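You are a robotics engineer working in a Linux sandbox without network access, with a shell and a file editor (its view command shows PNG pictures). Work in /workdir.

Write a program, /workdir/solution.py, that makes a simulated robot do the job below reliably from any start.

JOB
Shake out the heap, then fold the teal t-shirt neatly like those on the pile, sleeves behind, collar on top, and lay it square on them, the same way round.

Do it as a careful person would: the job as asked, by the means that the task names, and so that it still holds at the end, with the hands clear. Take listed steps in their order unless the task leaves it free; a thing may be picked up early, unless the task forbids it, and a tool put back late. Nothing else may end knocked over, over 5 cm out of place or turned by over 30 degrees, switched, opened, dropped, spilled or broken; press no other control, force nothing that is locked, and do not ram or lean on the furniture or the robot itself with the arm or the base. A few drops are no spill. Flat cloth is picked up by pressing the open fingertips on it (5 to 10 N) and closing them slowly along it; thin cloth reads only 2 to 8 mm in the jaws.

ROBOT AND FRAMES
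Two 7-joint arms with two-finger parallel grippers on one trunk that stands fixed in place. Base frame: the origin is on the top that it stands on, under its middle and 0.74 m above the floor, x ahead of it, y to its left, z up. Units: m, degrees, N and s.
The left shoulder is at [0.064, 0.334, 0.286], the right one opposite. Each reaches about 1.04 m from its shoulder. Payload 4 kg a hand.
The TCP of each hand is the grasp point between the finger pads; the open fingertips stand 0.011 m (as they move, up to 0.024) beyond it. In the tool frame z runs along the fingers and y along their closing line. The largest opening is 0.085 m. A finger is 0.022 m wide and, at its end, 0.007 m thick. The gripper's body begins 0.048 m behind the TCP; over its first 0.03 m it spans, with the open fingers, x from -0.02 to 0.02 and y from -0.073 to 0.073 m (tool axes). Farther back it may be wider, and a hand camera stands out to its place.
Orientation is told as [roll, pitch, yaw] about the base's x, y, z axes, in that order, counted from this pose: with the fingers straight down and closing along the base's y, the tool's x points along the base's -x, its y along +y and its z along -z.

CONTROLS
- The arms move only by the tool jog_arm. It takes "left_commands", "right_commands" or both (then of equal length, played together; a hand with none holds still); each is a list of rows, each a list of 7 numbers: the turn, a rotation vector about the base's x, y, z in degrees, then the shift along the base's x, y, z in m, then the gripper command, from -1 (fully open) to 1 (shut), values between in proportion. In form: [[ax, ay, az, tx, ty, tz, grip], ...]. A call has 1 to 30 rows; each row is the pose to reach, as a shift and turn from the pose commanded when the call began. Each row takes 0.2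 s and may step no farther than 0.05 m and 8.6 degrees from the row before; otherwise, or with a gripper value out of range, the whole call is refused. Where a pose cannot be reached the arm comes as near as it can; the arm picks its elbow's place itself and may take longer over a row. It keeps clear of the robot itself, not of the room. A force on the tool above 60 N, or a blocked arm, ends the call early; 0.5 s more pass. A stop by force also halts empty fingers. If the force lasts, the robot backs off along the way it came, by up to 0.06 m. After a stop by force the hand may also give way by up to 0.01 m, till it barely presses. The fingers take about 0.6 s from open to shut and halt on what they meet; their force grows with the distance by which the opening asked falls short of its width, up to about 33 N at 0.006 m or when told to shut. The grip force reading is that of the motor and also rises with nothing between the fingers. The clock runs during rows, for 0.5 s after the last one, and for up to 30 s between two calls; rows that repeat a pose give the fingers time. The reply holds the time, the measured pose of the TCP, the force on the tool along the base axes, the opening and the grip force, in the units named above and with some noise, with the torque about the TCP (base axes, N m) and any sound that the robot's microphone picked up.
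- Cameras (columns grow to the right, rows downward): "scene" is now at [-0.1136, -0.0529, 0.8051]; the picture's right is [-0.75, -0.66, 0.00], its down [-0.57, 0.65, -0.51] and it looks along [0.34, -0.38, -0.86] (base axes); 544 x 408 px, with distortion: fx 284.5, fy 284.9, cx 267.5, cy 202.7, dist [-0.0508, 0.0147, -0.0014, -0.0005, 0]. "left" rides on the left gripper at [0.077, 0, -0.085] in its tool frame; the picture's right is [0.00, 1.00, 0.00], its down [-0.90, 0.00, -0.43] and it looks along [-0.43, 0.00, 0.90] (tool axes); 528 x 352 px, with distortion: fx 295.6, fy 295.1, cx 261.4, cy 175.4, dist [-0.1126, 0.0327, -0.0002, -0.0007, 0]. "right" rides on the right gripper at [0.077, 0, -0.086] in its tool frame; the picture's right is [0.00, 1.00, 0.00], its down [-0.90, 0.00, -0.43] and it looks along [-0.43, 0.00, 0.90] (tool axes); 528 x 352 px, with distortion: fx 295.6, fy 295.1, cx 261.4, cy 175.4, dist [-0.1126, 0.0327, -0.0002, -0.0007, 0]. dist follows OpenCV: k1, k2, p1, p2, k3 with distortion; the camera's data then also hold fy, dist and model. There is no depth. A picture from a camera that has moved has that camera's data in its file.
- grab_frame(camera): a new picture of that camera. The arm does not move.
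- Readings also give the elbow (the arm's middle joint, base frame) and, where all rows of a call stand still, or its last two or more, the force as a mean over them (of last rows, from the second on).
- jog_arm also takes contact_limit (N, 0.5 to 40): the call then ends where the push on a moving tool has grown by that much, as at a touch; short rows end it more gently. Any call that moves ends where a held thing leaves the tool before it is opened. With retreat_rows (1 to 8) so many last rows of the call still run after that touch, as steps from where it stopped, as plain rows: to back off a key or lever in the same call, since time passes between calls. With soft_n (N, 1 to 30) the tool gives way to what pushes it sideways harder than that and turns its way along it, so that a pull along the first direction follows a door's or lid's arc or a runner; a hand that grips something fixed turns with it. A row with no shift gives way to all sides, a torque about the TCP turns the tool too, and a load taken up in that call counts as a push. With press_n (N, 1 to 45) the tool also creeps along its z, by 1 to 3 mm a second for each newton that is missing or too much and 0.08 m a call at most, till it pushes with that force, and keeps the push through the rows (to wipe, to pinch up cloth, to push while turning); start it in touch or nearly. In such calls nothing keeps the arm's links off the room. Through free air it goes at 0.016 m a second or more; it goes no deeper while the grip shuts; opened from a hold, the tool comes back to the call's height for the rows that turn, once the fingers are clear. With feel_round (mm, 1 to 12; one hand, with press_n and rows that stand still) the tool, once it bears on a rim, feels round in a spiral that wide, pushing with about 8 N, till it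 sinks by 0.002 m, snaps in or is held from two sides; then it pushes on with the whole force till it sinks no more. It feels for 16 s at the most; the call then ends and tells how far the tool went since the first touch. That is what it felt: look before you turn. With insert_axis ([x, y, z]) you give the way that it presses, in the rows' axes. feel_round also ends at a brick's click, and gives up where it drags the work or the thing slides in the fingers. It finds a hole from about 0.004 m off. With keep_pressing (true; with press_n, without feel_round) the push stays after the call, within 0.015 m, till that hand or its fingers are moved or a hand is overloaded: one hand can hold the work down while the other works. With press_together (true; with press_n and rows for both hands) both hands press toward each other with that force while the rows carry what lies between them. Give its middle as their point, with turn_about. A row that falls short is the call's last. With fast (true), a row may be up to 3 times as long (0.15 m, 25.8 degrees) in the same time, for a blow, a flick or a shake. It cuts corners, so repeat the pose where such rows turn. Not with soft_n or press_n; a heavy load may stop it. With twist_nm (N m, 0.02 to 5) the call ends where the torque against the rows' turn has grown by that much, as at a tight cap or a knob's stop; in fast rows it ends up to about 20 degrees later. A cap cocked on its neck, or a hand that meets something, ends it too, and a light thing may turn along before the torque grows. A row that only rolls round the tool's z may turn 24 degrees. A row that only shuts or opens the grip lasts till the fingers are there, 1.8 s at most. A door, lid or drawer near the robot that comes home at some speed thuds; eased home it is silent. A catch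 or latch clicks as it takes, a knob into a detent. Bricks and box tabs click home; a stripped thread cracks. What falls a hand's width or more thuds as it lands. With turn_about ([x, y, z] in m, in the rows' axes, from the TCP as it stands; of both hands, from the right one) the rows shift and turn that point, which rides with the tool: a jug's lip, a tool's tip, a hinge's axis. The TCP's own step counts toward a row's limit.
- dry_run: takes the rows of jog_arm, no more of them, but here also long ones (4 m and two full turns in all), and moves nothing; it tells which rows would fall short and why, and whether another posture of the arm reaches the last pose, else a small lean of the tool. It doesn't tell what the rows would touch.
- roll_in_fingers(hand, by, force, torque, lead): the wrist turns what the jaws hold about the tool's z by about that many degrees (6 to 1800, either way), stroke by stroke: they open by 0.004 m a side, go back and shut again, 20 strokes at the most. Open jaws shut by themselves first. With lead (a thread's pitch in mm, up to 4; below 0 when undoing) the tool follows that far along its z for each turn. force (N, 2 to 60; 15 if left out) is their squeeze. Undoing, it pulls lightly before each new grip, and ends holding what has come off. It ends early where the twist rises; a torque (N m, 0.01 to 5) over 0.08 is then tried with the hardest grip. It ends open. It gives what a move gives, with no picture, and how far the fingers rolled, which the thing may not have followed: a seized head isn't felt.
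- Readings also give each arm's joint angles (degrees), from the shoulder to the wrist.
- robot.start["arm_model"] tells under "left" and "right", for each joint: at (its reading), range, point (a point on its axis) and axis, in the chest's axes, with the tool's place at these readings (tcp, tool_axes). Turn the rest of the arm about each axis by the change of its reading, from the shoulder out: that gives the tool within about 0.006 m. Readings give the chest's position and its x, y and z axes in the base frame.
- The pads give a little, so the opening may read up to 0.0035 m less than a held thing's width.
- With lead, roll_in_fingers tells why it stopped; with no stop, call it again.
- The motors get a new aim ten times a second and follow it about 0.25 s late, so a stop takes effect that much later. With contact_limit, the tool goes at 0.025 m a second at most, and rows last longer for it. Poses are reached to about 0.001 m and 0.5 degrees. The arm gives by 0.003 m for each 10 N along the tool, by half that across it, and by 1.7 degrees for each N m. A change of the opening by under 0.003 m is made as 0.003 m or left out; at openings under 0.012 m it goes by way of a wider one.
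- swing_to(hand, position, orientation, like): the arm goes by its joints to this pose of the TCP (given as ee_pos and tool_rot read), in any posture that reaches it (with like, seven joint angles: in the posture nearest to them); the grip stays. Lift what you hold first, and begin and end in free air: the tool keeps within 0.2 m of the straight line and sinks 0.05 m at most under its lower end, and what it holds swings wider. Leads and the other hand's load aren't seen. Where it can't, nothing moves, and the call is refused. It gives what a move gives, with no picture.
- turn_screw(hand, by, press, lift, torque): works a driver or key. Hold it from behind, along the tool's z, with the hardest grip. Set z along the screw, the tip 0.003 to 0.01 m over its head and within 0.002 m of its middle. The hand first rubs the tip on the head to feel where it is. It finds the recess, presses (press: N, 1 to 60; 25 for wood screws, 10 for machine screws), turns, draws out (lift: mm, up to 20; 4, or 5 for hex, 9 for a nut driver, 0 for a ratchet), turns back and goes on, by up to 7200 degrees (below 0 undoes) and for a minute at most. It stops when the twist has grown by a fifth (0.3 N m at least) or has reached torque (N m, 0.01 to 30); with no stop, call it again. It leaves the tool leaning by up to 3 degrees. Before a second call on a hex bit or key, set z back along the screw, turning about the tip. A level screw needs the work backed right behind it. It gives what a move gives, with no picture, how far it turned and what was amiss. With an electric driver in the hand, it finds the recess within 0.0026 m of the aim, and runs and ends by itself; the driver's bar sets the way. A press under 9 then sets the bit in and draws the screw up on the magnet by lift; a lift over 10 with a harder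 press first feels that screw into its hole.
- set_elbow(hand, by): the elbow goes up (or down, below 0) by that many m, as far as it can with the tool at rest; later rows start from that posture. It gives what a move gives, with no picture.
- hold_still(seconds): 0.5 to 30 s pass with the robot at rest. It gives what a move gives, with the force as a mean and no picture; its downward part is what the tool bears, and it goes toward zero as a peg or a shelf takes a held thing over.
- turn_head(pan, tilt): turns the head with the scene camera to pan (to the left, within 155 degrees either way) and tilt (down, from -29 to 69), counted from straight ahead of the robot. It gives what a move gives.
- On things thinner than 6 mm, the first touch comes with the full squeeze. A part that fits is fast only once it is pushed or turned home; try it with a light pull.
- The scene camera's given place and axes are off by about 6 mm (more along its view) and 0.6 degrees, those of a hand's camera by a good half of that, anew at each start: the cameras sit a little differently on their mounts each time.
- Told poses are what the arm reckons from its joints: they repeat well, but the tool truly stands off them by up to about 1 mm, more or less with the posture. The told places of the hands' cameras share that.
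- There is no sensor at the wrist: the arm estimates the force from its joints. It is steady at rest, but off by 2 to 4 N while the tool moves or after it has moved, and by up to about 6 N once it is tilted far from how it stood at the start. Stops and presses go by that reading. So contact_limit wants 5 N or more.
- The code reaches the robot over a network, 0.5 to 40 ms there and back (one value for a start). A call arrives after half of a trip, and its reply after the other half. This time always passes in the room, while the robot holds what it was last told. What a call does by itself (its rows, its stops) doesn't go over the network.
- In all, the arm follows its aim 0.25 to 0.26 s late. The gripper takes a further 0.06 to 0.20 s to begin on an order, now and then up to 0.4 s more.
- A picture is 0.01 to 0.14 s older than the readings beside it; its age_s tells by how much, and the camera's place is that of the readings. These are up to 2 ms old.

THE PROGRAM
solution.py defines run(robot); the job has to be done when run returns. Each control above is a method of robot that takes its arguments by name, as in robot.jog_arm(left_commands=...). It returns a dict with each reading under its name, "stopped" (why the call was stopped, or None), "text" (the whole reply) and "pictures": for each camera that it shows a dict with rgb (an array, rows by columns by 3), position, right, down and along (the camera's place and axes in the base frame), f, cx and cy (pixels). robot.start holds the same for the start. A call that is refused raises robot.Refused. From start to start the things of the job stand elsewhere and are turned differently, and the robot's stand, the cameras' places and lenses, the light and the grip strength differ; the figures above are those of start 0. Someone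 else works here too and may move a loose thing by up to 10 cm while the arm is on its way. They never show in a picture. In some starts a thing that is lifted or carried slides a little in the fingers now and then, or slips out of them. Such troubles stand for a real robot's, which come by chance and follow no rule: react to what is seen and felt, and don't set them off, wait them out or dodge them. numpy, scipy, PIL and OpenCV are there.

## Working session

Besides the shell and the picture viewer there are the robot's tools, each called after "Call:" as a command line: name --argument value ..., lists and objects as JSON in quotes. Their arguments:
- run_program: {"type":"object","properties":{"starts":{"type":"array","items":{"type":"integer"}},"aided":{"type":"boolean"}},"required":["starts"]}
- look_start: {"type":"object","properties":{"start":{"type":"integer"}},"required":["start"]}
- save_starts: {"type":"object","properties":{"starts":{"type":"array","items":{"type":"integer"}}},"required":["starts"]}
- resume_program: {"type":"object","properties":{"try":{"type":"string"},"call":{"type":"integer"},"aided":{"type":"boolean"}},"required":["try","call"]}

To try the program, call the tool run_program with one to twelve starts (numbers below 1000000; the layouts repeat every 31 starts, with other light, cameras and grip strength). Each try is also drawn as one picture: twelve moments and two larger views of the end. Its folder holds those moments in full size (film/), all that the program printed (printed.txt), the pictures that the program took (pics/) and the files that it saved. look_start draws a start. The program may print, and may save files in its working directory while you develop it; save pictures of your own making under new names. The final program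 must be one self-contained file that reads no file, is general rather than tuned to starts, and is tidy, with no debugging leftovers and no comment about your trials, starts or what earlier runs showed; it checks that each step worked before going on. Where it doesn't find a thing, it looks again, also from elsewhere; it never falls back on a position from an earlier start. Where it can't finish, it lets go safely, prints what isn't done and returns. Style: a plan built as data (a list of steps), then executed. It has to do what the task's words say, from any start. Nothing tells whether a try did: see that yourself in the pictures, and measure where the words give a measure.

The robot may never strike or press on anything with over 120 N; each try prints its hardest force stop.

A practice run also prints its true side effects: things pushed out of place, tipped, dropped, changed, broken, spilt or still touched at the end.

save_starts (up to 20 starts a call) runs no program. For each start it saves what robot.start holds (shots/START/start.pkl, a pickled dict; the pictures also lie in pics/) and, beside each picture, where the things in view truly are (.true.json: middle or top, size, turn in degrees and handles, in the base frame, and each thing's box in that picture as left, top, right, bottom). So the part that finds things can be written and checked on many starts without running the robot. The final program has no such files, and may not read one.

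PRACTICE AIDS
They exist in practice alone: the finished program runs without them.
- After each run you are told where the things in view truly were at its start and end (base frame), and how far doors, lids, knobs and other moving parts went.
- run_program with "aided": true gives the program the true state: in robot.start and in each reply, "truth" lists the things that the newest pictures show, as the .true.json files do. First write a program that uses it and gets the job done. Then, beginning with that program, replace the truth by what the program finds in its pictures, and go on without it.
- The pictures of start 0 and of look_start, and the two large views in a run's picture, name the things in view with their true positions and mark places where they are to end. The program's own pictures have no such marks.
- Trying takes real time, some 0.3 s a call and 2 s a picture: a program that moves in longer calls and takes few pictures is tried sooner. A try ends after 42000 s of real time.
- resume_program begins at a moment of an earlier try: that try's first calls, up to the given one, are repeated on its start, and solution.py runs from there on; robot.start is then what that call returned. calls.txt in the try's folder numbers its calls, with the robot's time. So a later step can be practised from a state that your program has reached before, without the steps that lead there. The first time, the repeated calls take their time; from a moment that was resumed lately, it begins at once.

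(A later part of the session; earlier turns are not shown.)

```bash
cd /workdir/src; cat a_head.py b_arm.py
```

```text
"""Shake out a t-shirt, fold it like those on the pile and lay it on them.

Lengths are in metres and angles in degrees, in the robot's base frame.
"""
import itertools
from contextlib import suppress
from dataclasses import dataclass, field, replace
from functools import cached_property

import cv2
import numpy as np
from scipy import ndimage
from scipy.spatial.transform import Rotation

HANDS = ('left', 'right')
UP = np.array([0.0, 0.0, 1.0])


class Trouble(Exception):
    """A step didn't work; `then` names the step to go on with."""

    def __init__(self, why, then=None):
        super().__init__(why)
        self.then = then


class Missed(Trouble):
    """A pinch caught nothing; the cloth still lies much as it did."""


# ---------------------------------------------------------------- geometry

def norm(v):
    return np.linalg.norm(v, axis=-1)


def unit(v):
    return v / np.maximum(norm(v), 1e-9)[..., None]


def heading(angle):
    return np.stack([np.cos(np.radians(angle)), np.sin(np.radians(angle))], -1)


def bearing(v):
    return np.degrees(np.arctan2(v[..., 1], v[..., 0]))


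def wrap(angle):
    return (angle + 180) % 360 - 180


def lifted(xy, z):
    """Points of the table plane, given a height."""
    xy = np.asarray(xy, float)
    return np.concatenate([xy, np.broadcast_to(z, xy.shape[:-1])[..., None]], -1)


def ring(middle, radius):
    return middle + radius * heading(np.arange(0, 360, 30))


@dataclass
class Frame:
    """Axes on the table: s runs along the angle, t to the left of it."""
    origin: np.ndarray
    angle: float

    def at(self, s, t=0.0):
        s, t = np.asarray(s)[..., None], np.asarray(t)[..., None]
        return self.origin + s * heading(self.angle) + t * heading(self.angle + 90)

    def of(self, xy):
        d = xy - self.origin
        return (d * heading(self.angle)).sum(-1), (d * heading(self.angle + 90)).sum(-1)


@dataclass
class Box(Frame):
    """A rectangle about its origin, with the height of its top."""
    length: float
    width: float
    top: float = 0.0

    def outside(self, xy):
        """How far points lie outside the edges; below 0 inside."""
        s, t = self.of(xy)
        return np.maximum(np.abs(s) - self.length / 2, np.abs(t) - self.width / 2)


# ---------------------------------------------------------------- arm model
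# A pose is [x, y, z, yaw, lean x, lean y]: the TCP of the upright hand, the side that its
# camera is on (the fingers close across it) and the angle by which it leans on its fingertips.

SHOULDER = {'left': np.array([0.06, 0.33, 0.286]), 'right': np.array([0.06, -0.33, 0.286])}
UPPER_ARM, FOREARM, HAND_LENGTH = 0.421, 0.314, 0.3095
FINGERTIPS = 0.018                          # where they hold cloth, beyond the TCP
HAND_CAMERA = np.array([0.077, 0.0, -0.085])
HAND_CAMERA_AXES = np.array([[0, 1, 0], [-0.9, 0, -0.43], [-0.43, 0, 0.9]]).T
HAND_BALLS = np.array([                     # x, y, z in the tool frame, and radius
    [0, 0.018, 0, 0.014], [0, -0.018, 0, 0.014], [0, 0.036, -0.058, 0.026],
    [0, -0.036, -0.058, 0.026], [0.083, 0, -0.097, 0.032], [0, 0, -0.11, 0.045],
    [0, 0, -0.175, 0.047], [0, 0, -0.24, 0.047], [0, 0, -0.31, 0.052]])
ALONG_FOREARM, ALONG_UPPER_ARM = np.arange(1, 5)[:, None] / 4, np.arange(1, 6)[:, None] / 5
ARM_RADII = np.r_[HAND_BALLS[:, 3], np.full(9, 0.053)]
WARY_RADII = np.r_[HAND_BALLS[:, 3], np.full(9, 0.068)]     # the elbows may drift
POSTS = np.array([[0, 0, 0.057], [0.06, 0.33, 0.048], [0.06, -0.33, 0.048]])    # x, y, radius
BODY_BALLS = np.array(
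    [[0, 0, z, 0.058] for z in (0.02, 0.07, 0.12)]
    + [[-0.27 * (z - 0.14), 0, z, 0.04] for z in np.arange(0.19, 0.85, 0.08)]
    + [[x, y, z, r] for x, y, r in POSTS[1:] for z in (0.03, 0.09, 0.15, 0.21)])

LEANS = {
    'fixed': np.zeros((1, 2)),
    'pinch': np.arange(-30, 31, 6)[:, None] * np.array([1.0, 0.0]),     # both tips stay level
    'free': np.vstack([np.zeros((1, 2))] + [
        size * heading(np.arange(count) * 360 / count)
        for size, count in ((11, 8), (22, 8), (35, 12), (50, 12))])}
TOO_HARD = 20.0


@dataclass
class Key:
    """A waypoint of one hand; `freedom` and `slack` tell how its lean and yaw may vary."""
    point: np.ndarray
    yaw: float
    gap: float = 0.0
    lean: np.ndarray = field(default_factory=lambda: np.zeros(2))
    freedom: str = 'free'
    slack: float = 0.0
    step: float = 0.045
    slide: np.ndarray = field(default_factory=lambda: np.zeros(2))     # while the fingers shut
    stiff: float = 0.0      # how far beyond the fingertips the held cloth follows their lean


def tool_axes(pose):
    """The tool's axes, as the columns of a matrix."""
    c, s = np.moveaxis(heading(pose[..., 3]), -1, 0)
    o = np.zeros_like(c)
    upright = np.stack([c, s, o, s, -c, o, o, o, o - 1], -1).reshape(c.shape + (3, 3))
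    tilt = np.radians(np.stack([-pose[..., 5], pose[..., 4], o], -1)).reshape(-1, 3)
    return Rotation.from_rotvec(tilt).as_matrix().reshape(upright.shape) @ upright


def tcp_shift(axes):
    """How far the TCP moves as the hand leans over."""
    return -FINGERTIPS * (axes[..., 2] + UP)


def tcp_of(pose):
    return pose[..., :3] + tcp_shift(tool_axes(pose))


def ramp(value, easy, limit):
    """A cost that starts at `easy`, is 1 at `limit` and rises steeply beyond it."""
    v = np.maximum((value - easy) / (limit - easy), 0)
    return np.minimum(v, 1) ** 2 + 3 * TOO_HARD * np.maximum(v - 1, 0)


def gap_between(balls, radii, others, other_radii):
    """The least distance between two sets of balls."""
    square = ((balls ** 2).sum(-1)[..., None] + (others ** 2).sum(-1)[..., None, :]
              - 2 * balls @ np.swapaxes(others, -1, -2))
    return (np.sqrt(np.maximum(square, 0)) - radii[:, None] - other_radii).min((-1, -2))


class Arm:
    """One arm, elbow up, at an array of poses."""

    def __init__(self, hand, pose):
        axes, shoulder = tool_axes(pose), SHOULDER[hand]
        tcp = pose[..., :3] + tcp_shift(axes)
        wrist = tcp - HAND_LENGTH * axes[..., 2]
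        self.span = norm(wrist - shoulder)
        self.radius = norm((wrist - shoulder)[..., :2])
        out = unit(wrist - shoulder)
        d = np.clip(self.span, 0.12, UPPER_ARM + FOREARM - 1e-3)[..., None]
        foot = (UPPER_ARM ** 2 - FOREARM ** 2 + d * d) / (2 * d)
        rise = np.sqrt(np.maximum(UPPER_ARM ** 2 - foot ** 2, 0))
        self.elbow = shoulder + foot * out + rise * unit(UP - out * out[..., 2:])
        along = (unit(wrist - self.elbow) * axes[..., 2]).sum(-1)
        self.bend = np.degrees(np.arccos(np.clip(along, -1, 1)))
        side = np.cross(UP, out)
        self.twist = np.degrees(np.arctan2((side * axes[..., 0]).sum(-1),
                                           -(side * axes[..., 1]).sum(-1)))
        self.shoulder, self.wrist, self.fingers = shoulder, wrist, axes[..., 2]
        self.lean = norm(pose[..., 4:6])
        wrist, elbow = wrist[..., None, :], self.elbow[..., None, :]
        self.balls = np.concatenate([
            tcp[..., None, :] + HAND_BALLS[:, :3] @ np.swapaxes(axes, -1, -2),
            wrist + ALONG_FOREARM * (elbow - wrist),
            elbow + ALONG_UPPER_ARM * (shoulder - elbow)], -2)

    def joints(self):
        """The joint angles, from the shoulder to the wrist, but for a lean to the side."""
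        mirror, way = np.sign(self.shoulder[1]), bearing(self.wrist - self.shoulder)
        links = np.array([self.elbow - self.shoulder, self.wrist - self.elbow, self.fingers])
        tilts = np.degrees(np.arctan2(links[:, :2] @ heading(way), links[:, 2]))
        shoulder, elbow, wrist = wrap(np.diff(tilts, prepend=0))
        return [-mirror * way, shoulder, 0, elbow, 0, wrist, -mirror * self.twist]

    def strain(self, pile=None):
        """The cost of nearing a joint's end, the robot's body, the table or the pile."""
        body = gap_between(self.balls[..., :-1, :], ARM_RADII[:-1],
                           BODY_BALLS[:, :3], BODY_BALLS[:, 3])
        own = norm(self.balls[..., :7, :] - self.shoulder) - ARM_RADII[:7] - 0.07
        low, radii = self.balls[..., 2:6, :], ARM_RADII[2:6]
        ground = low[..., 2] - radii
        if pile is not None:
            ground = np.minimum(ground, np.maximum(ground - pile.top,
                                                   pile.outside(low[..., :2]) - radii))
        return (ramp(self.span, 0.30, 0.262) + ramp(self.span, 0.66, 0.715)
                + ramp(self.bend, 100, 113) + ramp(self.radius, 0.25, 0.15)
                + ramp(np.abs(self.twist) + 0.4 * np.minimum(self.lean, 35), 122, 165)
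                + ramp(body, 0.04, 0.012) + ramp(own.min(-1), 0.08, 0.03)
                + ramp(ground.min(-1), 0.025, 0.006))

    def crowding(self, balls):
        """The cost of nearing the other arm."""
        return ramp(gap_between(self.balls, WARY_RADII, balls, WARY_RADII), 0.055, 0.018)


class Choices:
    """The poses that one hand may take at each of its keys."""

    def __init__(self, hand, keys, turn, skew, pile):
        count = len(LEANS['free'])
        self.poses = np.zeros((len(keys), count, 6))
        extras = np.zeros((len(keys), count))
        for poses, extra, key in zip(self.poses, extras, keys):
            leans = np.resize(LEANS[key.freedom], (count, 2))
            yaw = key.yaw + skew * key.slack
            poses[:, :4] = *key.point, yaw + turn
            poses[:, 4:] = Frame(key.lean, yaw).at(*leans.T)
            poses[:, :2] += key.stiff * np.sin(np.radians(poses[:, 4:] - key.lean))
            extra[:] = ((norm(leans) / (20 if key.freedom == 'pinch' else 50)) ** 2
                        + (skew * key.slack / 50) ** 2)
        self.arm = Arm(hand, self.poses)
        self.cost = self.arm.strain(pile) + extras + ramp(norm(self.poses[..., 4:]), 55, 72)
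        before, after = self.poses[:-1, :, None], self.poses[1:, None, :]
        room = 15 + 170 * norm(after[..., :3] - before[..., :3])
        wanted = np.diff([key.lean for key in keys], axis=0)[:, None, None]
        jump = np.abs(self.arm.twist[1:, None, :] - self.arm.twist[:-1, :, None]) > 110
        sway = (norm(after[..., 4:] - before[..., 4:] - wanted) / room) ** 2
        self.change = sway + sway ** 2 / 2 + 5 * TOO_HARD * jump

    def best(self, other=None):
        """The cheapest chain of poses: its cost, the poses and the arm's balls."""
        cost = self.cost if other is None else self.cost + self.arm.crowding(other[:, None])
        total, back = cost[0], []
        for change, here in zip(self.change, cost[1:]):
            back.append((total[:, None] + change).argmin(0))
            total = (total[:, None] + change).min(0) + here
        chain = [total.argmin()]
        for step in reversed(back):
            chain.insert(0, step[chain[0]])
        index = np.arange(len(chain)), chain
        return total.min(), self.poses[index], self.arm.balls[index]


@dataclass
class Route:
    """Keys of one or both hands, played together, and the poses chosen for them."""
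    keys: dict
    poses: dict
    cost: float


def solve(keys, pile=None, turns=(0, 180)):
    """Choose each hand's camera side and leans so that the arms stay at ease and apart."""
    def cheapest_first(picks):
        return sorted(picks, key=lambda pick: sum(chain[0] for _, chain in pick))

    options = []
    for hand in keys:
        skews = (-1, -0.5, 0, 0.5, 1) if any(key.slack for key in keys[hand]) else (0,)
        sides = [[Choices(hand, keys[hand], turn, skew, pile) for skew in skews] for turn in turns]
        options.append([[(choice, choice.best()) for choice in side] for side in sides])
    best = Route(keys, {}, np.inf)
    for pick in cheapest_first(pick for sides in itertools.product(*options)
                               for pick in cheapest_first(itertools.product(*sides))[:7]):
        choices, alone = zip(*pick)
        least = sum(chain[0] for chain in alone)
        for first in range(len(pick)):      # the hand that gives way first
            if least + 3 * first >= best.cost:
                break
            chains = list(alone)
            if len(pick) == 2:
                for i in (first, 1 - first, first, 1 - first):
                    chains[i] = choices[i].best(chains[1 - i][2])
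            cost = sum(chain[0] for chain in chains)
            if cost < best.cost:
                best = Route(keys, {hand: chain[1] for hand, chain in zip(keys, chains)}, cost)
    return best


def solve_either(tracks, pile=None):
    """Solve one or two tracks of keys, giving each to the hand that suits it best."""
    route = min((solve(dict(zip(hands, tracks)), pile)
                 for hands in itertools.permutations(HANDS, len(tracks))), key=lambda r: r.cost)
    if route.cost > 0.8 * TOO_HARD:         # then the fingers may close somewhat askew
        route = solve({hand: [replace(key, slack=30) for key in track]
                       for hand, track in route.keys.items()}, pile)
    return route
```

```bash
cd /workdir/src; cat c_robot.py d_vision.py
```

```text
# ---------------------------------------------------------------- moving the robot

FULL_GAP = 0.085
HOVER = 0.17                # the least height at which an arm swings
PRESS, TOUCH, FIRM_GRIP, EMPTY_GAP = 7.0, 8.0, 12.0, 0.0008
SHUT_TIPS = 0.021           # how far the shut fingers, pressed, reach beyond the TCP


def grip_command(gap):
    return float(np.clip(1 - 2 * gap / FULL_GAP, -1, 1))


def other_hand(hand):
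    return HANDS[1 - HANDS.index(hand)]


def stride(a, b, step, turn):
    """How many rows it takes from one pose to the next."""
    return max(norm(b[:3] - a[:3]) / step, norm(b[3:6] - a[3:6]) / turn)


def shaded(eye, points, balls, radii):
    """Which points some balls hide from an eye."""
    rays, offsets = unit(points - eye[..., None, :]), balls - eye[..., None, :]
    along = rays @ np.swapaxes(offsets, -1, -2)
    miss = (offsets ** 2).sum(-1)[..., None, :] - along ** 2
    return ((along > 0.15) & (miss < radii ** 2)).any(-1)


def view_poses(hand, points, heights=(0.38, 0.44, 0.5, 0.56)):
    """Poses from which a hand's camera looks down on some points, and their costs."""
    middle = (points.min(0) + points.max(0)) / 2
    home = unit(SHOULDER[hand][:2] - middle)
    yaw, height, shift = (v.ravel() for v in np.meshgrid(
        np.arange(0, 360, 20), heights, (-0.07, 0, 0.07, 0.15, 0.25)))
    eye = lifted(middle + shift[:, None] * home, height)
    lean = np.degrees(np.arctan2(shift, height))[:, None] * home - 18 * heading(yaw)
    poses = np.c_[eye, yaw, lean]
    axes = tool_axes(poses)
    poses[:, :3] -= axes @ HAND_CAMERA + tcp_shift(axes)
    local = (lifted(points, 0.0) - eye[:, None]) @ axes @ HAND_CAMERA_AXES
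    x, y = np.moveaxis(local[..., :2] / np.maximum(local[..., 2:], 1e-3), -1, 0)
    arm = Arm(hand, poses)
    hidden = ((np.abs(x) > 0.86) | (np.abs(y) > 0.56) | behind_fingers(x, y)
              | shaded(eye, lifted(points, 0.0), arm.balls, ARM_RADII))
    return poses, arm.strain() + 25 * hidden.mean(-1) + 7 * height + (shift / 0.09) ** 2


class Rig:
    """The robot, moved by poses and routes."""

    def __init__(self, robot):
        self.robot, self.state = robot, dict(robot.start)
        self.gap = {hand: self.state[hand + '_width'] for hand in HANDS}
        self.camera_error = {}      # by how much each is off to its right and down, in effect

    def call(self, name, **arguments):
        try:
            reply = getattr(self.robot, name)(**arguments)
        except self.robot.Refused as refusal:
            raise Trouble(f'the robot refused a move ({refusal})') from refusal
        self.state.update(reply)
        return reply

    def axes(self, hand):
        turn = Rotation.from_euler('xyz', self.state[hand + '_tool_rot'], degrees=True)
        return turn.as_matrix() * [-1, 1, -1]

    def pose(self, hand):
        axes = self.axes(hand)
        lean = np.degrees(np.arccos(np.clip(-axes[2, 2], -1, 1))) * unit(-axes[:2, 2])
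        pose = np.r_[self.state[hand + '_ee_pos'] - tcp_shift(axes), 0, lean]
        x, y, _ = axes[:, 0] @ tool_axes(pose)
        pose[3] = -np.degrees(np.arctan2(y, x))
        return pose

    def holds(self, hand):
        return self.gap[hand] == 0 and self.state[hand + '_width'] > EMPTY_GAP

    def play(self, rows, **options):
        """Play rows of pose and gap for one or both hands; tells why it stopped, if it did."""
        count = len(next(iter(rows.values())))
        for part in np.array_split(np.arange(count), -(-count // 29)):
            commands = {}
            for hand, track in rows.items():
                turn = Rotation.from_matrix(tool_axes(track[part]) @ self.axes(hand).T)
                moves = np.c_[turn.as_rotvec(degrees=True), tcp_of(track[part]) - self.state[hand + '_ee_pos'],
                              [grip_command(gap) for gap in track[part, 6]]]
                halfway = np.r_[moves[0, :6] / 2, moves[0, 6]]
                commands[hand + '_commands'] = [halfway.tolist()] + moves.tolist()
                self.gap[hand] = track[part[-1], 6]
            stopped = self.call('jog_arm', **commands, **options)['stopped']
            if stopped:
                return stopped
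        return None

    def arrive(self, rows, **options):
        stopped = self.play(rows, **options)
        if stopped:
            raise Trouble(f'a move was stopped ({stopped})')
        for hand, track in rows.items():
            if norm(track[-1, :3] - self.pose(hand)[:3]) > 0.02:
                raise Trouble(f'the {hand} hand fell short')

    def rows(self, route, first=0, last=None):
        """Rows from where the hands are through some keys of a route."""
        rows = {hand: [] for hand in route.keys}
        now = {hand: self.pose(hand) for hand in route.keys}
        for hand, pose in now.items():
            yaw = route.poses[hand][first, 3]
            pose[3] = yaw + wrap(pose[3] - yaw)
        for i in range(len(next(iter(route.keys.values()))))[first:last]:
            count = 1 + int(max(stride(now[hand], route.poses[hand][i], keys[i].step,
                                       155 * keys[i].step) for hand, keys in route.keys.items()))
            for hand, keys in route.keys.items():
                way = np.linspace(now[hand], route.poses[hand][i], count + 1)[1:]
                rows[hand] += [np.r_[pose, keys[i].gap] for pose in way]
                now[hand] = way[-1]
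        return {hand: np.array(track) for hand, track in rows.items()}

    def follow(self, route, first=0, last=None, **options):
        self.arrive(self.rows(route, first, last), **options)

    def rests(self, hand):
        """Poses at which an idle hand may wait, the present one first."""
        centre = SHOULDER[hand][:2]
        return np.array([self.pose(hand)] + [[*(centre + 0.38 * heading(way)), 0.27, way, 0, 0]
                                             for way in np.sign(centre[1]) * np.array([0, 30, 60, 90])])

    def rest_beside(self, hand, balls, extra=0.0):
        """The nearest rest that keeps a hand clear of the other arm's balls, and its cost."""
        rests = self.rests(hand)
        room = gap_between(Arm(hand, rests[:, None]).balls, ARM_RADII, balls, ARM_RADII).min(-1)
        cost = ramp(room, 0.14, 0.06) + ramp(rests[:, 2], 0.12, 0.09) + extra + 0.1 * np.arange(len(rests))
        return rests[cost.argmin()], cost.min()

    def elbow_drift(self, hand):
        return norm(Arm(hand, self.pose(hand)).elbow - self.state[hand + '_elbow'])

    def raise_elbows(self):
        """Undo the sideways drift that the elbows pick up as the wrists turn."""
        for hand in HANDS:
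            if self.elbow_drift(hand) > 0.14:
                self.call('set_elbow', hand=hand, by=0.2)

    def swing(self, hand, pose):
        """Take an empty hand to a pose by its joints, elbow up; tells whether the way was free."""
        if np.allclose(pose[:3], self.pose(hand)[:3], atol=0.003) and self.elbow_drift(hand) < 0.1:
            if np.allclose(tool_axes(pose), self.axes(hand), atol=0.02):
                return True
        turn = Rotation.from_matrix(tool_axes(pose) * [-1, 1, -1])
        try:
            self.call('swing_to', hand=hand, position=tcp_of(pose).tolist(),
                      orientation=turn.as_euler('xyz', degrees=True).tolist(),
                      like=np.array(Arm(hand, pose).joints()).tolist())
        except Trouble:
            return False
        return norm(pose[:3] - self.pose(hand)[:3]) < 0.02

    def travel(self, goals):
        """Take the empty hands to their goals in turn, by way of their rests if they would meet."""
        def crowded(hand):
            idle = other_hand(hand)
            return Arm(hand, goals[hand]).crowding(Arm(idle, self.pose(idle)).balls)
        for aside in ((), HANDS[:1], HANDS[1:], HANDS):
            for hand in aside:
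                self.swing(hand, self.rests(hand)[2])
            first, second = sorted(HANDS, key=crowded)
            if self.swing(first, goals[first]):
                if self.swing(second, goals[second]):
                    return True
            elif self.swing(second, goals[second]) and self.swing(first, goals[first]):
                return True
        return False

    def approach(self, route):
        """Go to a route's first keys; a hand with no part in it waits out of the way."""
        if route.cost > 4 * TOO_HARD:
            raise Trouble('the cloth lies where the hands cannot get at it')
        goals = {hand: poses[0] for hand, poses in route.poses.items()}
        for hand in set(HANDS) - set(goals):
            busy = other_hand(hand)
            goals[hand] = self.rest_beside(hand, Arm(busy, route.poses[busy]).balls)[0]
        if not self.travel(goals):
            raise Trouble("the arms are in each other's way")

    def work_fingers(self, hands, gaps, rise=0.0, **options):
        rows = [[0, 0, 0, 0, 0, rise, grip_command(gap)] for gap in gaps]
        self.call('jog_arm', **{hand + '_commands': rows for hand in hands}, **options)
        self.gap.update({hand: gaps[-1] for hand in hands})

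    def pinch(self, route, firm=True):
        """Come down from a route's first keys, press the fingertips on the cloth and close."""
        rows, commands = self.rows(route, 1, 2), {}
        for hand, track in rows.items():
            track[:, :2] -= np.linspace(0, 1, len(track) + 2)[2:, None] ** 0.5 * route.keys[hand][1].slide
        self.arrive(rows)
        for hand, keys in route.keys.items():
            shut = [[0, 0, 0, *keys[1].slide.tolist(), 0, 1]] * (2 if keys[1].slide.any() else 1)
            commands[hand + '_commands'] = [[0] * 6 + [grip_command(keys[1].gap)]] * 3 + shut
            self.gap[hand] = 0.0
        self.call('jog_arm', **commands, press_n=PRESS)
        weak = [hand for hand in route.keys if firm and self.state[hand + '_gripper_force'] < FIRM_GRIP]
        if weak:
            self.work_fingers(weak, [0.0, 0.011, 0.0], rise=0.004)
        for hand in route.keys:
            if not self.holds(hand):
                raise Missed(f'the {hand} hand caught no cloth')

    def feel_height(self, xy):
        """The height of what lies at a place, by a light touch of the shut fingers."""
        heights = (HOVER + 0.02, HOVER - 0.04, SHUT_TIPS + 0.005, HOVER + 0.02)
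        route = min((solve_either([[Key(lifted(xy, z), yaw, freedom='pinch') for z in heights]])
                     for yaw in (0, 45, 90, 135)), key=lambda option: option.cost)
        hand, = route.keys
        self.approach(route)
        self.work_fingers([hand], [0.0])
        self.follow(route, 1, 2)
        height = np.inf
        for _ in range(4):              # a stop counts once it comes twice at the same height
            before, touched = height, self.play(self.rows(route, 2, 3), contact_limit=TOUCH)
            height = self.pose(hand)[2] - SHUT_TIPS
            if not touched or before - height < 0.006:
                break
        self.follow(route, 3)
        return min(before, height + 0.002) if touched else 0.0

    def picture(self, camera):
        """A picture at rest; a hand's fingers are first opened to its sides."""
        if camera in HANDS:
            self.work_fingers([camera], [FULL_GAP])
        data = self.call('grab_frame', camera=camera)['pictures'][camera]
        balls = np.vstack([Arm(hand, self.pose(hand)).balls for hand in HANDS] + [BODY_BALLS[:, :3]])
        return Picture(data, balls, np.r_[ARM_RADII, ARM_RADII, BODY_BALLS[:, 3]], camera in HANDS,
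                       self.camera_error.get(camera, (0.0, 0.0)))

    def calibrate(self, hand, xy):
        """Find a hand camera's error from two looks at a place, with the hand turned round."""
        poses, cost = view_poses(hand, ring(xy, 0.12), heights=(0.5,))
        eyes = tcp_of(poses) + tool_axes(poses) @ HAND_CAMERA
        pairs = (cost[:, None] + cost + 8 * heading(poses[:, None, 3] - poses[:, 3])[..., 0]
                 + 1e4 * norm(eyes[:, None] - eyes))
        idle, views = other_hand(hand), []
        for i in np.unravel_index(pairs.argmin(), pairs.shape):
            if not self.travel({hand: poses[i], idle: self.rests(idle)[3]}):
                return
            views.append(TopView(self.picture(hand), Frame(xy, 0.0), half=0.24, cell=0.001))
        shift, likeness = views[1].shift_from(views[0])
        if likeness > 0.4:
            turned = (views[1].picture.axes - views[0].picture.axes)[:, :2]
            self.camera_error[hand] = np.linalg.lstsq(turned, lifted(shift, 0.0), rcond=None)[0]

    def stand_over(self, points, shun=None):
        """Bring the hand camera with the best view of some points above them; tells whose."""
        options = []
        for hand in HANDS:
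            poses, cost = view_poses(hand, points)
            now = self.pose(hand)
            cost = cost + norm(poses[:, :3] - now[:3]) + 6 * (hand == shun)
            cost += np.abs(Arm(hand, poses).twist - Arm(hand, now).twist) / 300
            idle, unlike = other_hand(hand), np.abs(wrap(poses[:, 3] - poses[cost.argmin(), 3])) > 50
            for i in (cost.argmin(), np.where(unlike, cost, np.inf).argmin()):
                eye = tcp_of(poses[i]) + tool_axes(poses[i]) @ HAND_CAMERA
                hidden = shaded(eye, lifted(points, 0.0), Arm(idle, self.rests(idle)).balls, ARM_RADII + 0.03)
                rest, more = self.rest_beside(idle, Arm(hand, poses[i, None]).balls, 30 * hidden.mean(-1))
                options.append((cost[i] + more, hand, {hand: poses[i], idle: rest}))
        for _, hand, goals in sorted(options, key=lambda option: option[0]):
            if self.travel(goals):
                return hand
        raise Trouble("neither hand gets over the cloth to look at it")


# ---------------------------------------------------------------- seeing

CLOTH_HEIGHT = 0.008        # of a lying edge, as seen from above
NECKLINE = np.array([(0, 0.009), (0.025, 0.007), (0.047, 0), (0.058, 0.009), (0.085, 0.021)])   # out, down


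def behind_fingers(x, y):
    """Which rays of a hand camera may end on its open fingers."""
    return ((y > 0.10 + 0.6 * np.maximum(np.abs(x) - 0.49, 0))
            & (np.abs(x) > 0.28 + 0.45 * np.maximum(y - 0.28, 0)))


class Picture:
    """A camera's picture, and which of its pixels aren't covered by the robot."""

    def __init__(self, data, balls, radii, on_hand, error=(0.0, 0.0)):
        self.data, self.axes = data, np.array([data['right'], data['down'], data['along']]).T
        self.position = data['position'] - self.axes[:, :2] @ error
        self.rgb = np.ascontiguousarray(data['rgb']).astype(np.float32)
        height, width = self.rgb.shape[:2]
        self.clear = np.zeros((height, width), np.float32)
        self.clear[2:-2, 2:-2] = 1
        depths = (balls - self.position) @ self.axes[:, 2]
        for pixel, depth, radius in zip(self.pixels(balls), depths, radii):
            if depth > 0.15 and pixel[0] > -9999:
                size = data['f'] * radius / depth
                cv2.circle(self.clear, (int(pixel[0]), int(pixel[1])), int(1.15 * size), 0, -1)
        if on_hand:
            rows, columns = np.indices((height, width))
            self.clear[behind_fingers((columns - data['cx']) / data['f'],
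                                      (rows - data['cy']) / data['f'])] = 0

    def pixels(self, points):
        data, local = self.data, (points - self.position) @ self.axes
        x, y = np.moveaxis(local[..., :2] / np.maximum(local[..., 2:], 1e-3), -1, 0)
        k1, k2, p1, p2, k3 = data.get('dist', np.zeros(5))
        r = x * x + y * y
        grown = 1 + r * (k1 + r * (k2 + r * k3))
        u = data['f'] * (x * grown + 2 * p1 * x * y + p2 * (r + 2 * x * x)) + data['cx']
        v = data.get('fy', data['f']) * (y * grown + p1 * (r + 2 * y * y) + 2 * p2 * x * y) + data['cy']
        return np.where((r < 2.2)[..., None], np.stack([u, v], -1), -9999).astype(np.float32)


class TopView:
    """A picture redrawn from above on a level plane, in a frame's rows (s) and columns (t)."""

    def __init__(self, picture, frame, height=CLOTH_HEIGHT, half=0.42, cell=0.002):
        self.picture, self.frame, self.height, self.cell = picture, frame, height, cell
        self.ticks = np.arange(-half, half, cell)
        self.xy = frame.at(self.ticks[:, None], self.ticks[None, :])
        pixels = picture.pixels(lifted(self.xy, height))
        self.rgb = cv2.remap(picture.rgb, pixels, None, cv2.INTER_LINEAR)
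        self.clear = cv2.remap(picture.clear, pixels, None, cv2.INTER_NEAREST) > 0
        self.inside = cv2.remap(np.ones_like(picture.clear), pixels, None, cv2.INTER_LINEAR) > 0.99
        red, green, blue = np.moveaxis(np.log(cv2.GaussianBlur(self.rgb, (0, 0), 0.8) + 6), -1, 0)
        self.green_over_red, self.green_over_blue = green - red, green - blue

    def morph(self, mask, operation, radius):
        size = 2 * max(1, round(radius / self.cell)) + 1
        disc = cv2.getStructuringElement(cv2.MORPH_ELLIPSE, (size, size))
        return cv2.morphologyEx(mask.astype(np.uint8), operation, disc) > 0

    @cached_property
    def teal(self):
        """Cells of the shirts' colour, cut halfway between that and what lies around it."""
        cool = (self.green_over_red > 0.3) & (np.abs(self.green_over_blue) < 0.4) & self.inside
        core = self.morph(cool, cv2.MORPH_ERODE, 0.012)
        if not core.any():
            return core
        depth, hue = np.median(self.green_over_red[core]), np.median(self.green_over_blue[core])
        near = np.abs(self.green_over_blue - hue) < 0.3
        teal = (self.green_over_red > max(0.4 * depth, 0.2)) & near & self.inside
        return self.morph(teal, cv2.MORPH_OPEN, 0.004)

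    @cached_property
    def cloth(self):
        """Teal cells, the print's blue, purple, red and green ones, and all that they enclose."""
        over_red, over_blue = self.green_over_red, self.green_over_blue
        vivid = ((over_blue < -0.3) | (over_red < -0.45) & (over_blue < 0.2)
                 | (over_red > 0.6) & (over_blue > 0.25))
        vivid = self.morph(vivid & self.clear, cv2.MORPH_OPEN, 0.004)
        vivid &= self.morph(self.teal, cv2.MORPH_DILATE, 0.025)
        return ndimage.binary_fill_holes(self.morph(self.teal | vivid, cv2.MORPH_CLOSE, 0.004))

    @cached_property
    def printed(self):
        return self.morph(self.cloth & ~self.teal & self.clear, cv2.MORPH_OPEN, 0.008)

    @cached_property
    def lower_print(self):
        """The print's blue, purple and red dots, which nothing on the table looks like."""
        return self.morph(self.printed & (self.green_over_blue < 0.2), cv2.MORPH_OPEN, 0.006)

    def pieces(self, mask, least=0.002):
        """The connected parts of a mask that have some area, largest first."""
        labels, _ = ndimage.label(mask)
        areas = np.bincount(labels.ravel())[1:] * self.cell ** 2
        return [labels == i + 1 for i in np.argsort(-areas) if areas[i] > least]

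    def garments(self):
        """The cloth, parted into the things that it makes up even if they touch; largest first."""
        cores, count = ndimage.label(self.morph(self.cloth, cv2.MORPH_ERODE, 0.04))
        joined_up, _ = ndimage.label(self.cloth)
        nearest = cores[tuple(ndimage.distance_transform_edt(
            cores == 0, return_distances=False, return_indices=True))]
        parts = [(nearest == i) & np.isin(joined_up, joined_up[cores == i])
                 for i in range(1, count + 1)]
        return sorted(parts, key=lambda part: -part.sum())

    def area(self, mask):
        return mask.sum() * self.cell ** 2

    def places_at(self, height):
        """Where the rays through the cells meet another level."""
        eye = self.picture.position
        return eye[:2] + (self.xy - eye[:2]) * (eye[2] - height) / (eye[2] - self.height)

    def covered_by(self, box, margin):
        """The cells that a box stands on or hides."""
        return np.any([box.outside(self.places_at(z)) < margin
                       for z in (self.height, box.top / 2, box.top)], 0)

    def detail(self):
        """The fine changes of brightness and colour."""
        layers = np.dstack([np.log(self.rgb.mean(-1) + 6), self.green_over_red, self.green_over_blue])
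        fine, coarse = (cv2.GaussianBlur(layers, (0, 0), blur / self.cell) for blur in (0.003, 0.008))
        return np.clip(fine - coarse, -0.15, 0.15) * self.morph(self.clear, cv2.MORPH_ERODE, 0.015)[..., None]

    def shift_from(self, other, most=0.035):
        """By how much things lie elsewhere than in another view, and how alike the two are then."""
        cells = round(most / self.cell)
        fits = cv2.matchTemplate(self.detail(), other.detail()[cells:-cells, cells:-cells], cv2.TM_CCORR_NORMED)
        shift = self.cell * (np.array(np.unravel_index(fits.argmax(), fits.shape)) - cells)
        return self.frame.at(*shift) - self.frame.origin, fits.max()

    def locate(self, earlier, about):
        """Where an earlier view's frame would have to lie for its print to fall on this one's."""
        cells = earlier.morph(earlier.printed, cv2.MORPH_DILATE, 0.008)[::2, ::2]
        s, t = earlier.frame.of(earlier.xy[::2, ::2][cells])
        now = np.dstack([self.green_over_red, self.green_over_blue])
        then = np.dstack([earlier.green_over_red, earlier.green_over_blue])[::2, ::2][cells]
        now, then = now - np.median(now[self.teal], 0), then - np.median(
            np.dstack([earlier.green_over_red, earlier.green_over_blue])[earlier.teal], 0)
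        best, ticks = about, np.arange(-6, 7)
        for shift, turn in ((0.012, 6.0), (0.002, 1.0)):
            origins = best.at(shift * ticks[:, None], shift * ticks[None, :]).reshape(-1, 1, 2)
            angles = best.angle + turn * ticks
            misfit = np.array([
                np.minimum(norm(self.sample(now, Frame(origins, angle).at(s, t)) - then), 0.8).mean(-1)
                for angle in angles])
            i, j = np.unravel_index(misfit.argmin(), misfit.shape)
            best = Frame(origins[j, 0], angles[i])
        return best, misfit.min()

    def outline(self, mask):
        """The edge of a mask's largest part, anticlockwise, about a cell from point to point."""
        contours, _ = cv2.findContours(mask.astype(np.uint8), cv2.RETR_EXTERNAL, cv2.CHAIN_APPROX_NONE)
        columns, rows = max(contours, key=cv2.contourArea)[:, 0].T
        points = ndimage.gaussian_filter1d(self.xy[rows, columns], 1.2, axis=0, mode='wrap')
        x, y = points.T
        return points if (x * np.roll(y, -1) - y * np.roll(x, -1)).sum() > 0 else points[::-1]

    def sample(self, mask, xy):
        index = np.round((np.stack(self.frame.of(xy)) - self.ticks[0]) / self.cell).astype(int)
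        return mask[tuple(np.clip(index, 0, len(self.ticks) - 1))]


@dataclass
class Corner:
    point: np.ndarray
    inward: np.ndarray


def corners(outline, reach=11):
    """The outward corners of an outline."""
    before, after = (unit(np.roll(outline, shift, 0) - outline) for shift in (reach, -reach))
    angle = (bearing(before) - bearing(after)) % 360
    sharp = (angle == ndimage.minimum_filter1d(angle, 2 * reach, mode='wrap')) & (angle < 150)
    return [Corner(outline[i], unit(before[i] + after[i])) for i in np.flatnonzero(sharp)]


def fit_box(outline, angle, swing=10):
    """The rectangle round an outline, turned from the given angle till the sides run along it."""
    def crookedness(way):
        s, t = Frame(np.zeros(2), way).of(outline)
        total = 0.0
        for along, across in ((s, t), (t, s)):
            middle = np.abs(across - (across.max() + across.min()) / 2) < 0.38 * np.ptp(across)
            high = along > (along.max() + along.min()) / 2
            total += sum(((side - side.mean()) ** 2).sum()
                         for side in (along[middle & ~high], along[middle & high]) if len(side))
        return total
    frame = Frame(np.zeros(2), min(angle + np.arange(-swing, swing + 0.1, 0.5), key=crookedness))
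    low, high = np.percentile(frame.of(outline), (0.5, 99.5), axis=1)
    return Box(frame.at(*(low + high) / 2), frame.angle, *(high - low))


def find_neck(outline, flat):
    """The middle of a flat shirt's collar: where its upper edge best follows a neckline."""
    s, t = flat.of(outline)
    ticks, across, middles = (np.arange(-most, most + 1e-3, 0.002) for most in (0.16, 0.08, 0.07))
    edge = np.where(np.abs(t - ticks[:, None]) < 0.002, s, s.min() + 0.1).min(-1)
    necklines = [np.interp(np.abs(across) / wider, *NECKLINE.T) + slant * across
                 for wider in (0.85, 1.0, 1.15) for slant in np.linspace(-0.16, 0.16, 17)]
    misfit = np.interp(middles[:, None] + across, ticks, edge) - np.array(necklines)[:, None]
    misfit = np.minimum(np.abs(misfit - np.median(misfit, -1, keepdims=True)), 0.008)
    return flat.at(s.min(), middles[misfit.mean(-1).min(0).argmin()])


def table_edges(picture, angle):
    """The rectangle at this angle whose edges best part the wooden top from the floor."""
    view = TopView(picture, Frame(np.zeros(2), angle), 0.0, half=1.1, cell=0.005)
    red_less, blue_less = view.green_over_red, view.green_over_blue
    yellow = blue_less + 1.5 * red_less
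    teal = view.morph((red_less > 0.45) & view.inside, cv2.MORPH_OPEN, 0.01)
    ring = (view.morph(teal, cv2.MORPH_DILATE, 0.05) & ~view.morph(teal, cv2.MORPH_DILATE, 0.015)
            & view.inside)
    wood = np.percentile(blue_less[ring], 80)
    wooden = (blue_less > wood - 0.22) & (red_less < 0.12) & view.inside
    beyond = view.inside & (red_less < 0.15)
    steps = {}
    for axis, sign in itertools.product((0, 1), (-1, 1)):
        def moved(image, cells):
            return np.roll(image, sign * cells, axis)
        step = (moved(yellow, 2) + moved(yellow, 3) - moved(yellow, -2) - moved(yellow, -3)) / 2
        step = np.clip(step, -0.12, 0.12) * (
            moved(wooden, 2) & moved(wooden, 3) & moved(beyond, -2) & moved(beyond, -3)
            & (moved(blue_less, -2) > wood / 3))
        steps[axis, sign] = step.T if axis else step
    cells, middle = np.argwhere(teal), len(view.ticks) // 2
    cells = cells[np.abs(cells - np.median(cells, 0)).max(1) < 72]
    inner_low = np.minimum(np.percentile(cells, 3, axis=0), middle - 12).astype(int)
    inner_high = np.maximum(np.percentile(cells, 97, axis=0) - 4, middle + 12).astype(int)
    low, high, support = np.maximum(inner_low - 32, 0), inner_high + 16, np.zeros((2, 2))
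    for axis in (0, 1) * 3:
        down, up = (steps[axis, sign][:, low[1 - axis]:high[1 - axis]].sum(1) for sign in (-1, 1))
        low[axis] = 5 + np.argmax(down[5:inner_low[axis]])
        high[axis] = inner_high[axis] + np.argmax(up[inner_high[axis]:-5])
        support[:, axis] = down[low[axis]], up[high[axis]]
    ends = view.ticks[np.array([low, high])]
    unseen = support.argmin()           # the far end of the table is out of sight
    ends.flat[unseen] = -0.27 if unseen < 2 else 0.27
    return (support.sum() - support.min(),
            Box(view.frame.at(*ends.mean(0)), angle, *(ends[1] - ends[0])))


def find_table(picture):
    def best(angles):
        return max((table_edges(picture, angle) for angle in angles), key=lambda pair: pair[0])[1]
    return best(best(np.arange(-44, 46, 2.0)).angle + np.arange(-1.5, 1.6, 0.5))


def farthest(values, places, place):
    """The most of an outline's positive values at a place across it; NaN where it has a gap."""
    near = (np.abs(places - place) < 0.004) & (values > 0.03)
    return values[near].max() if near.any() else np.nan
```

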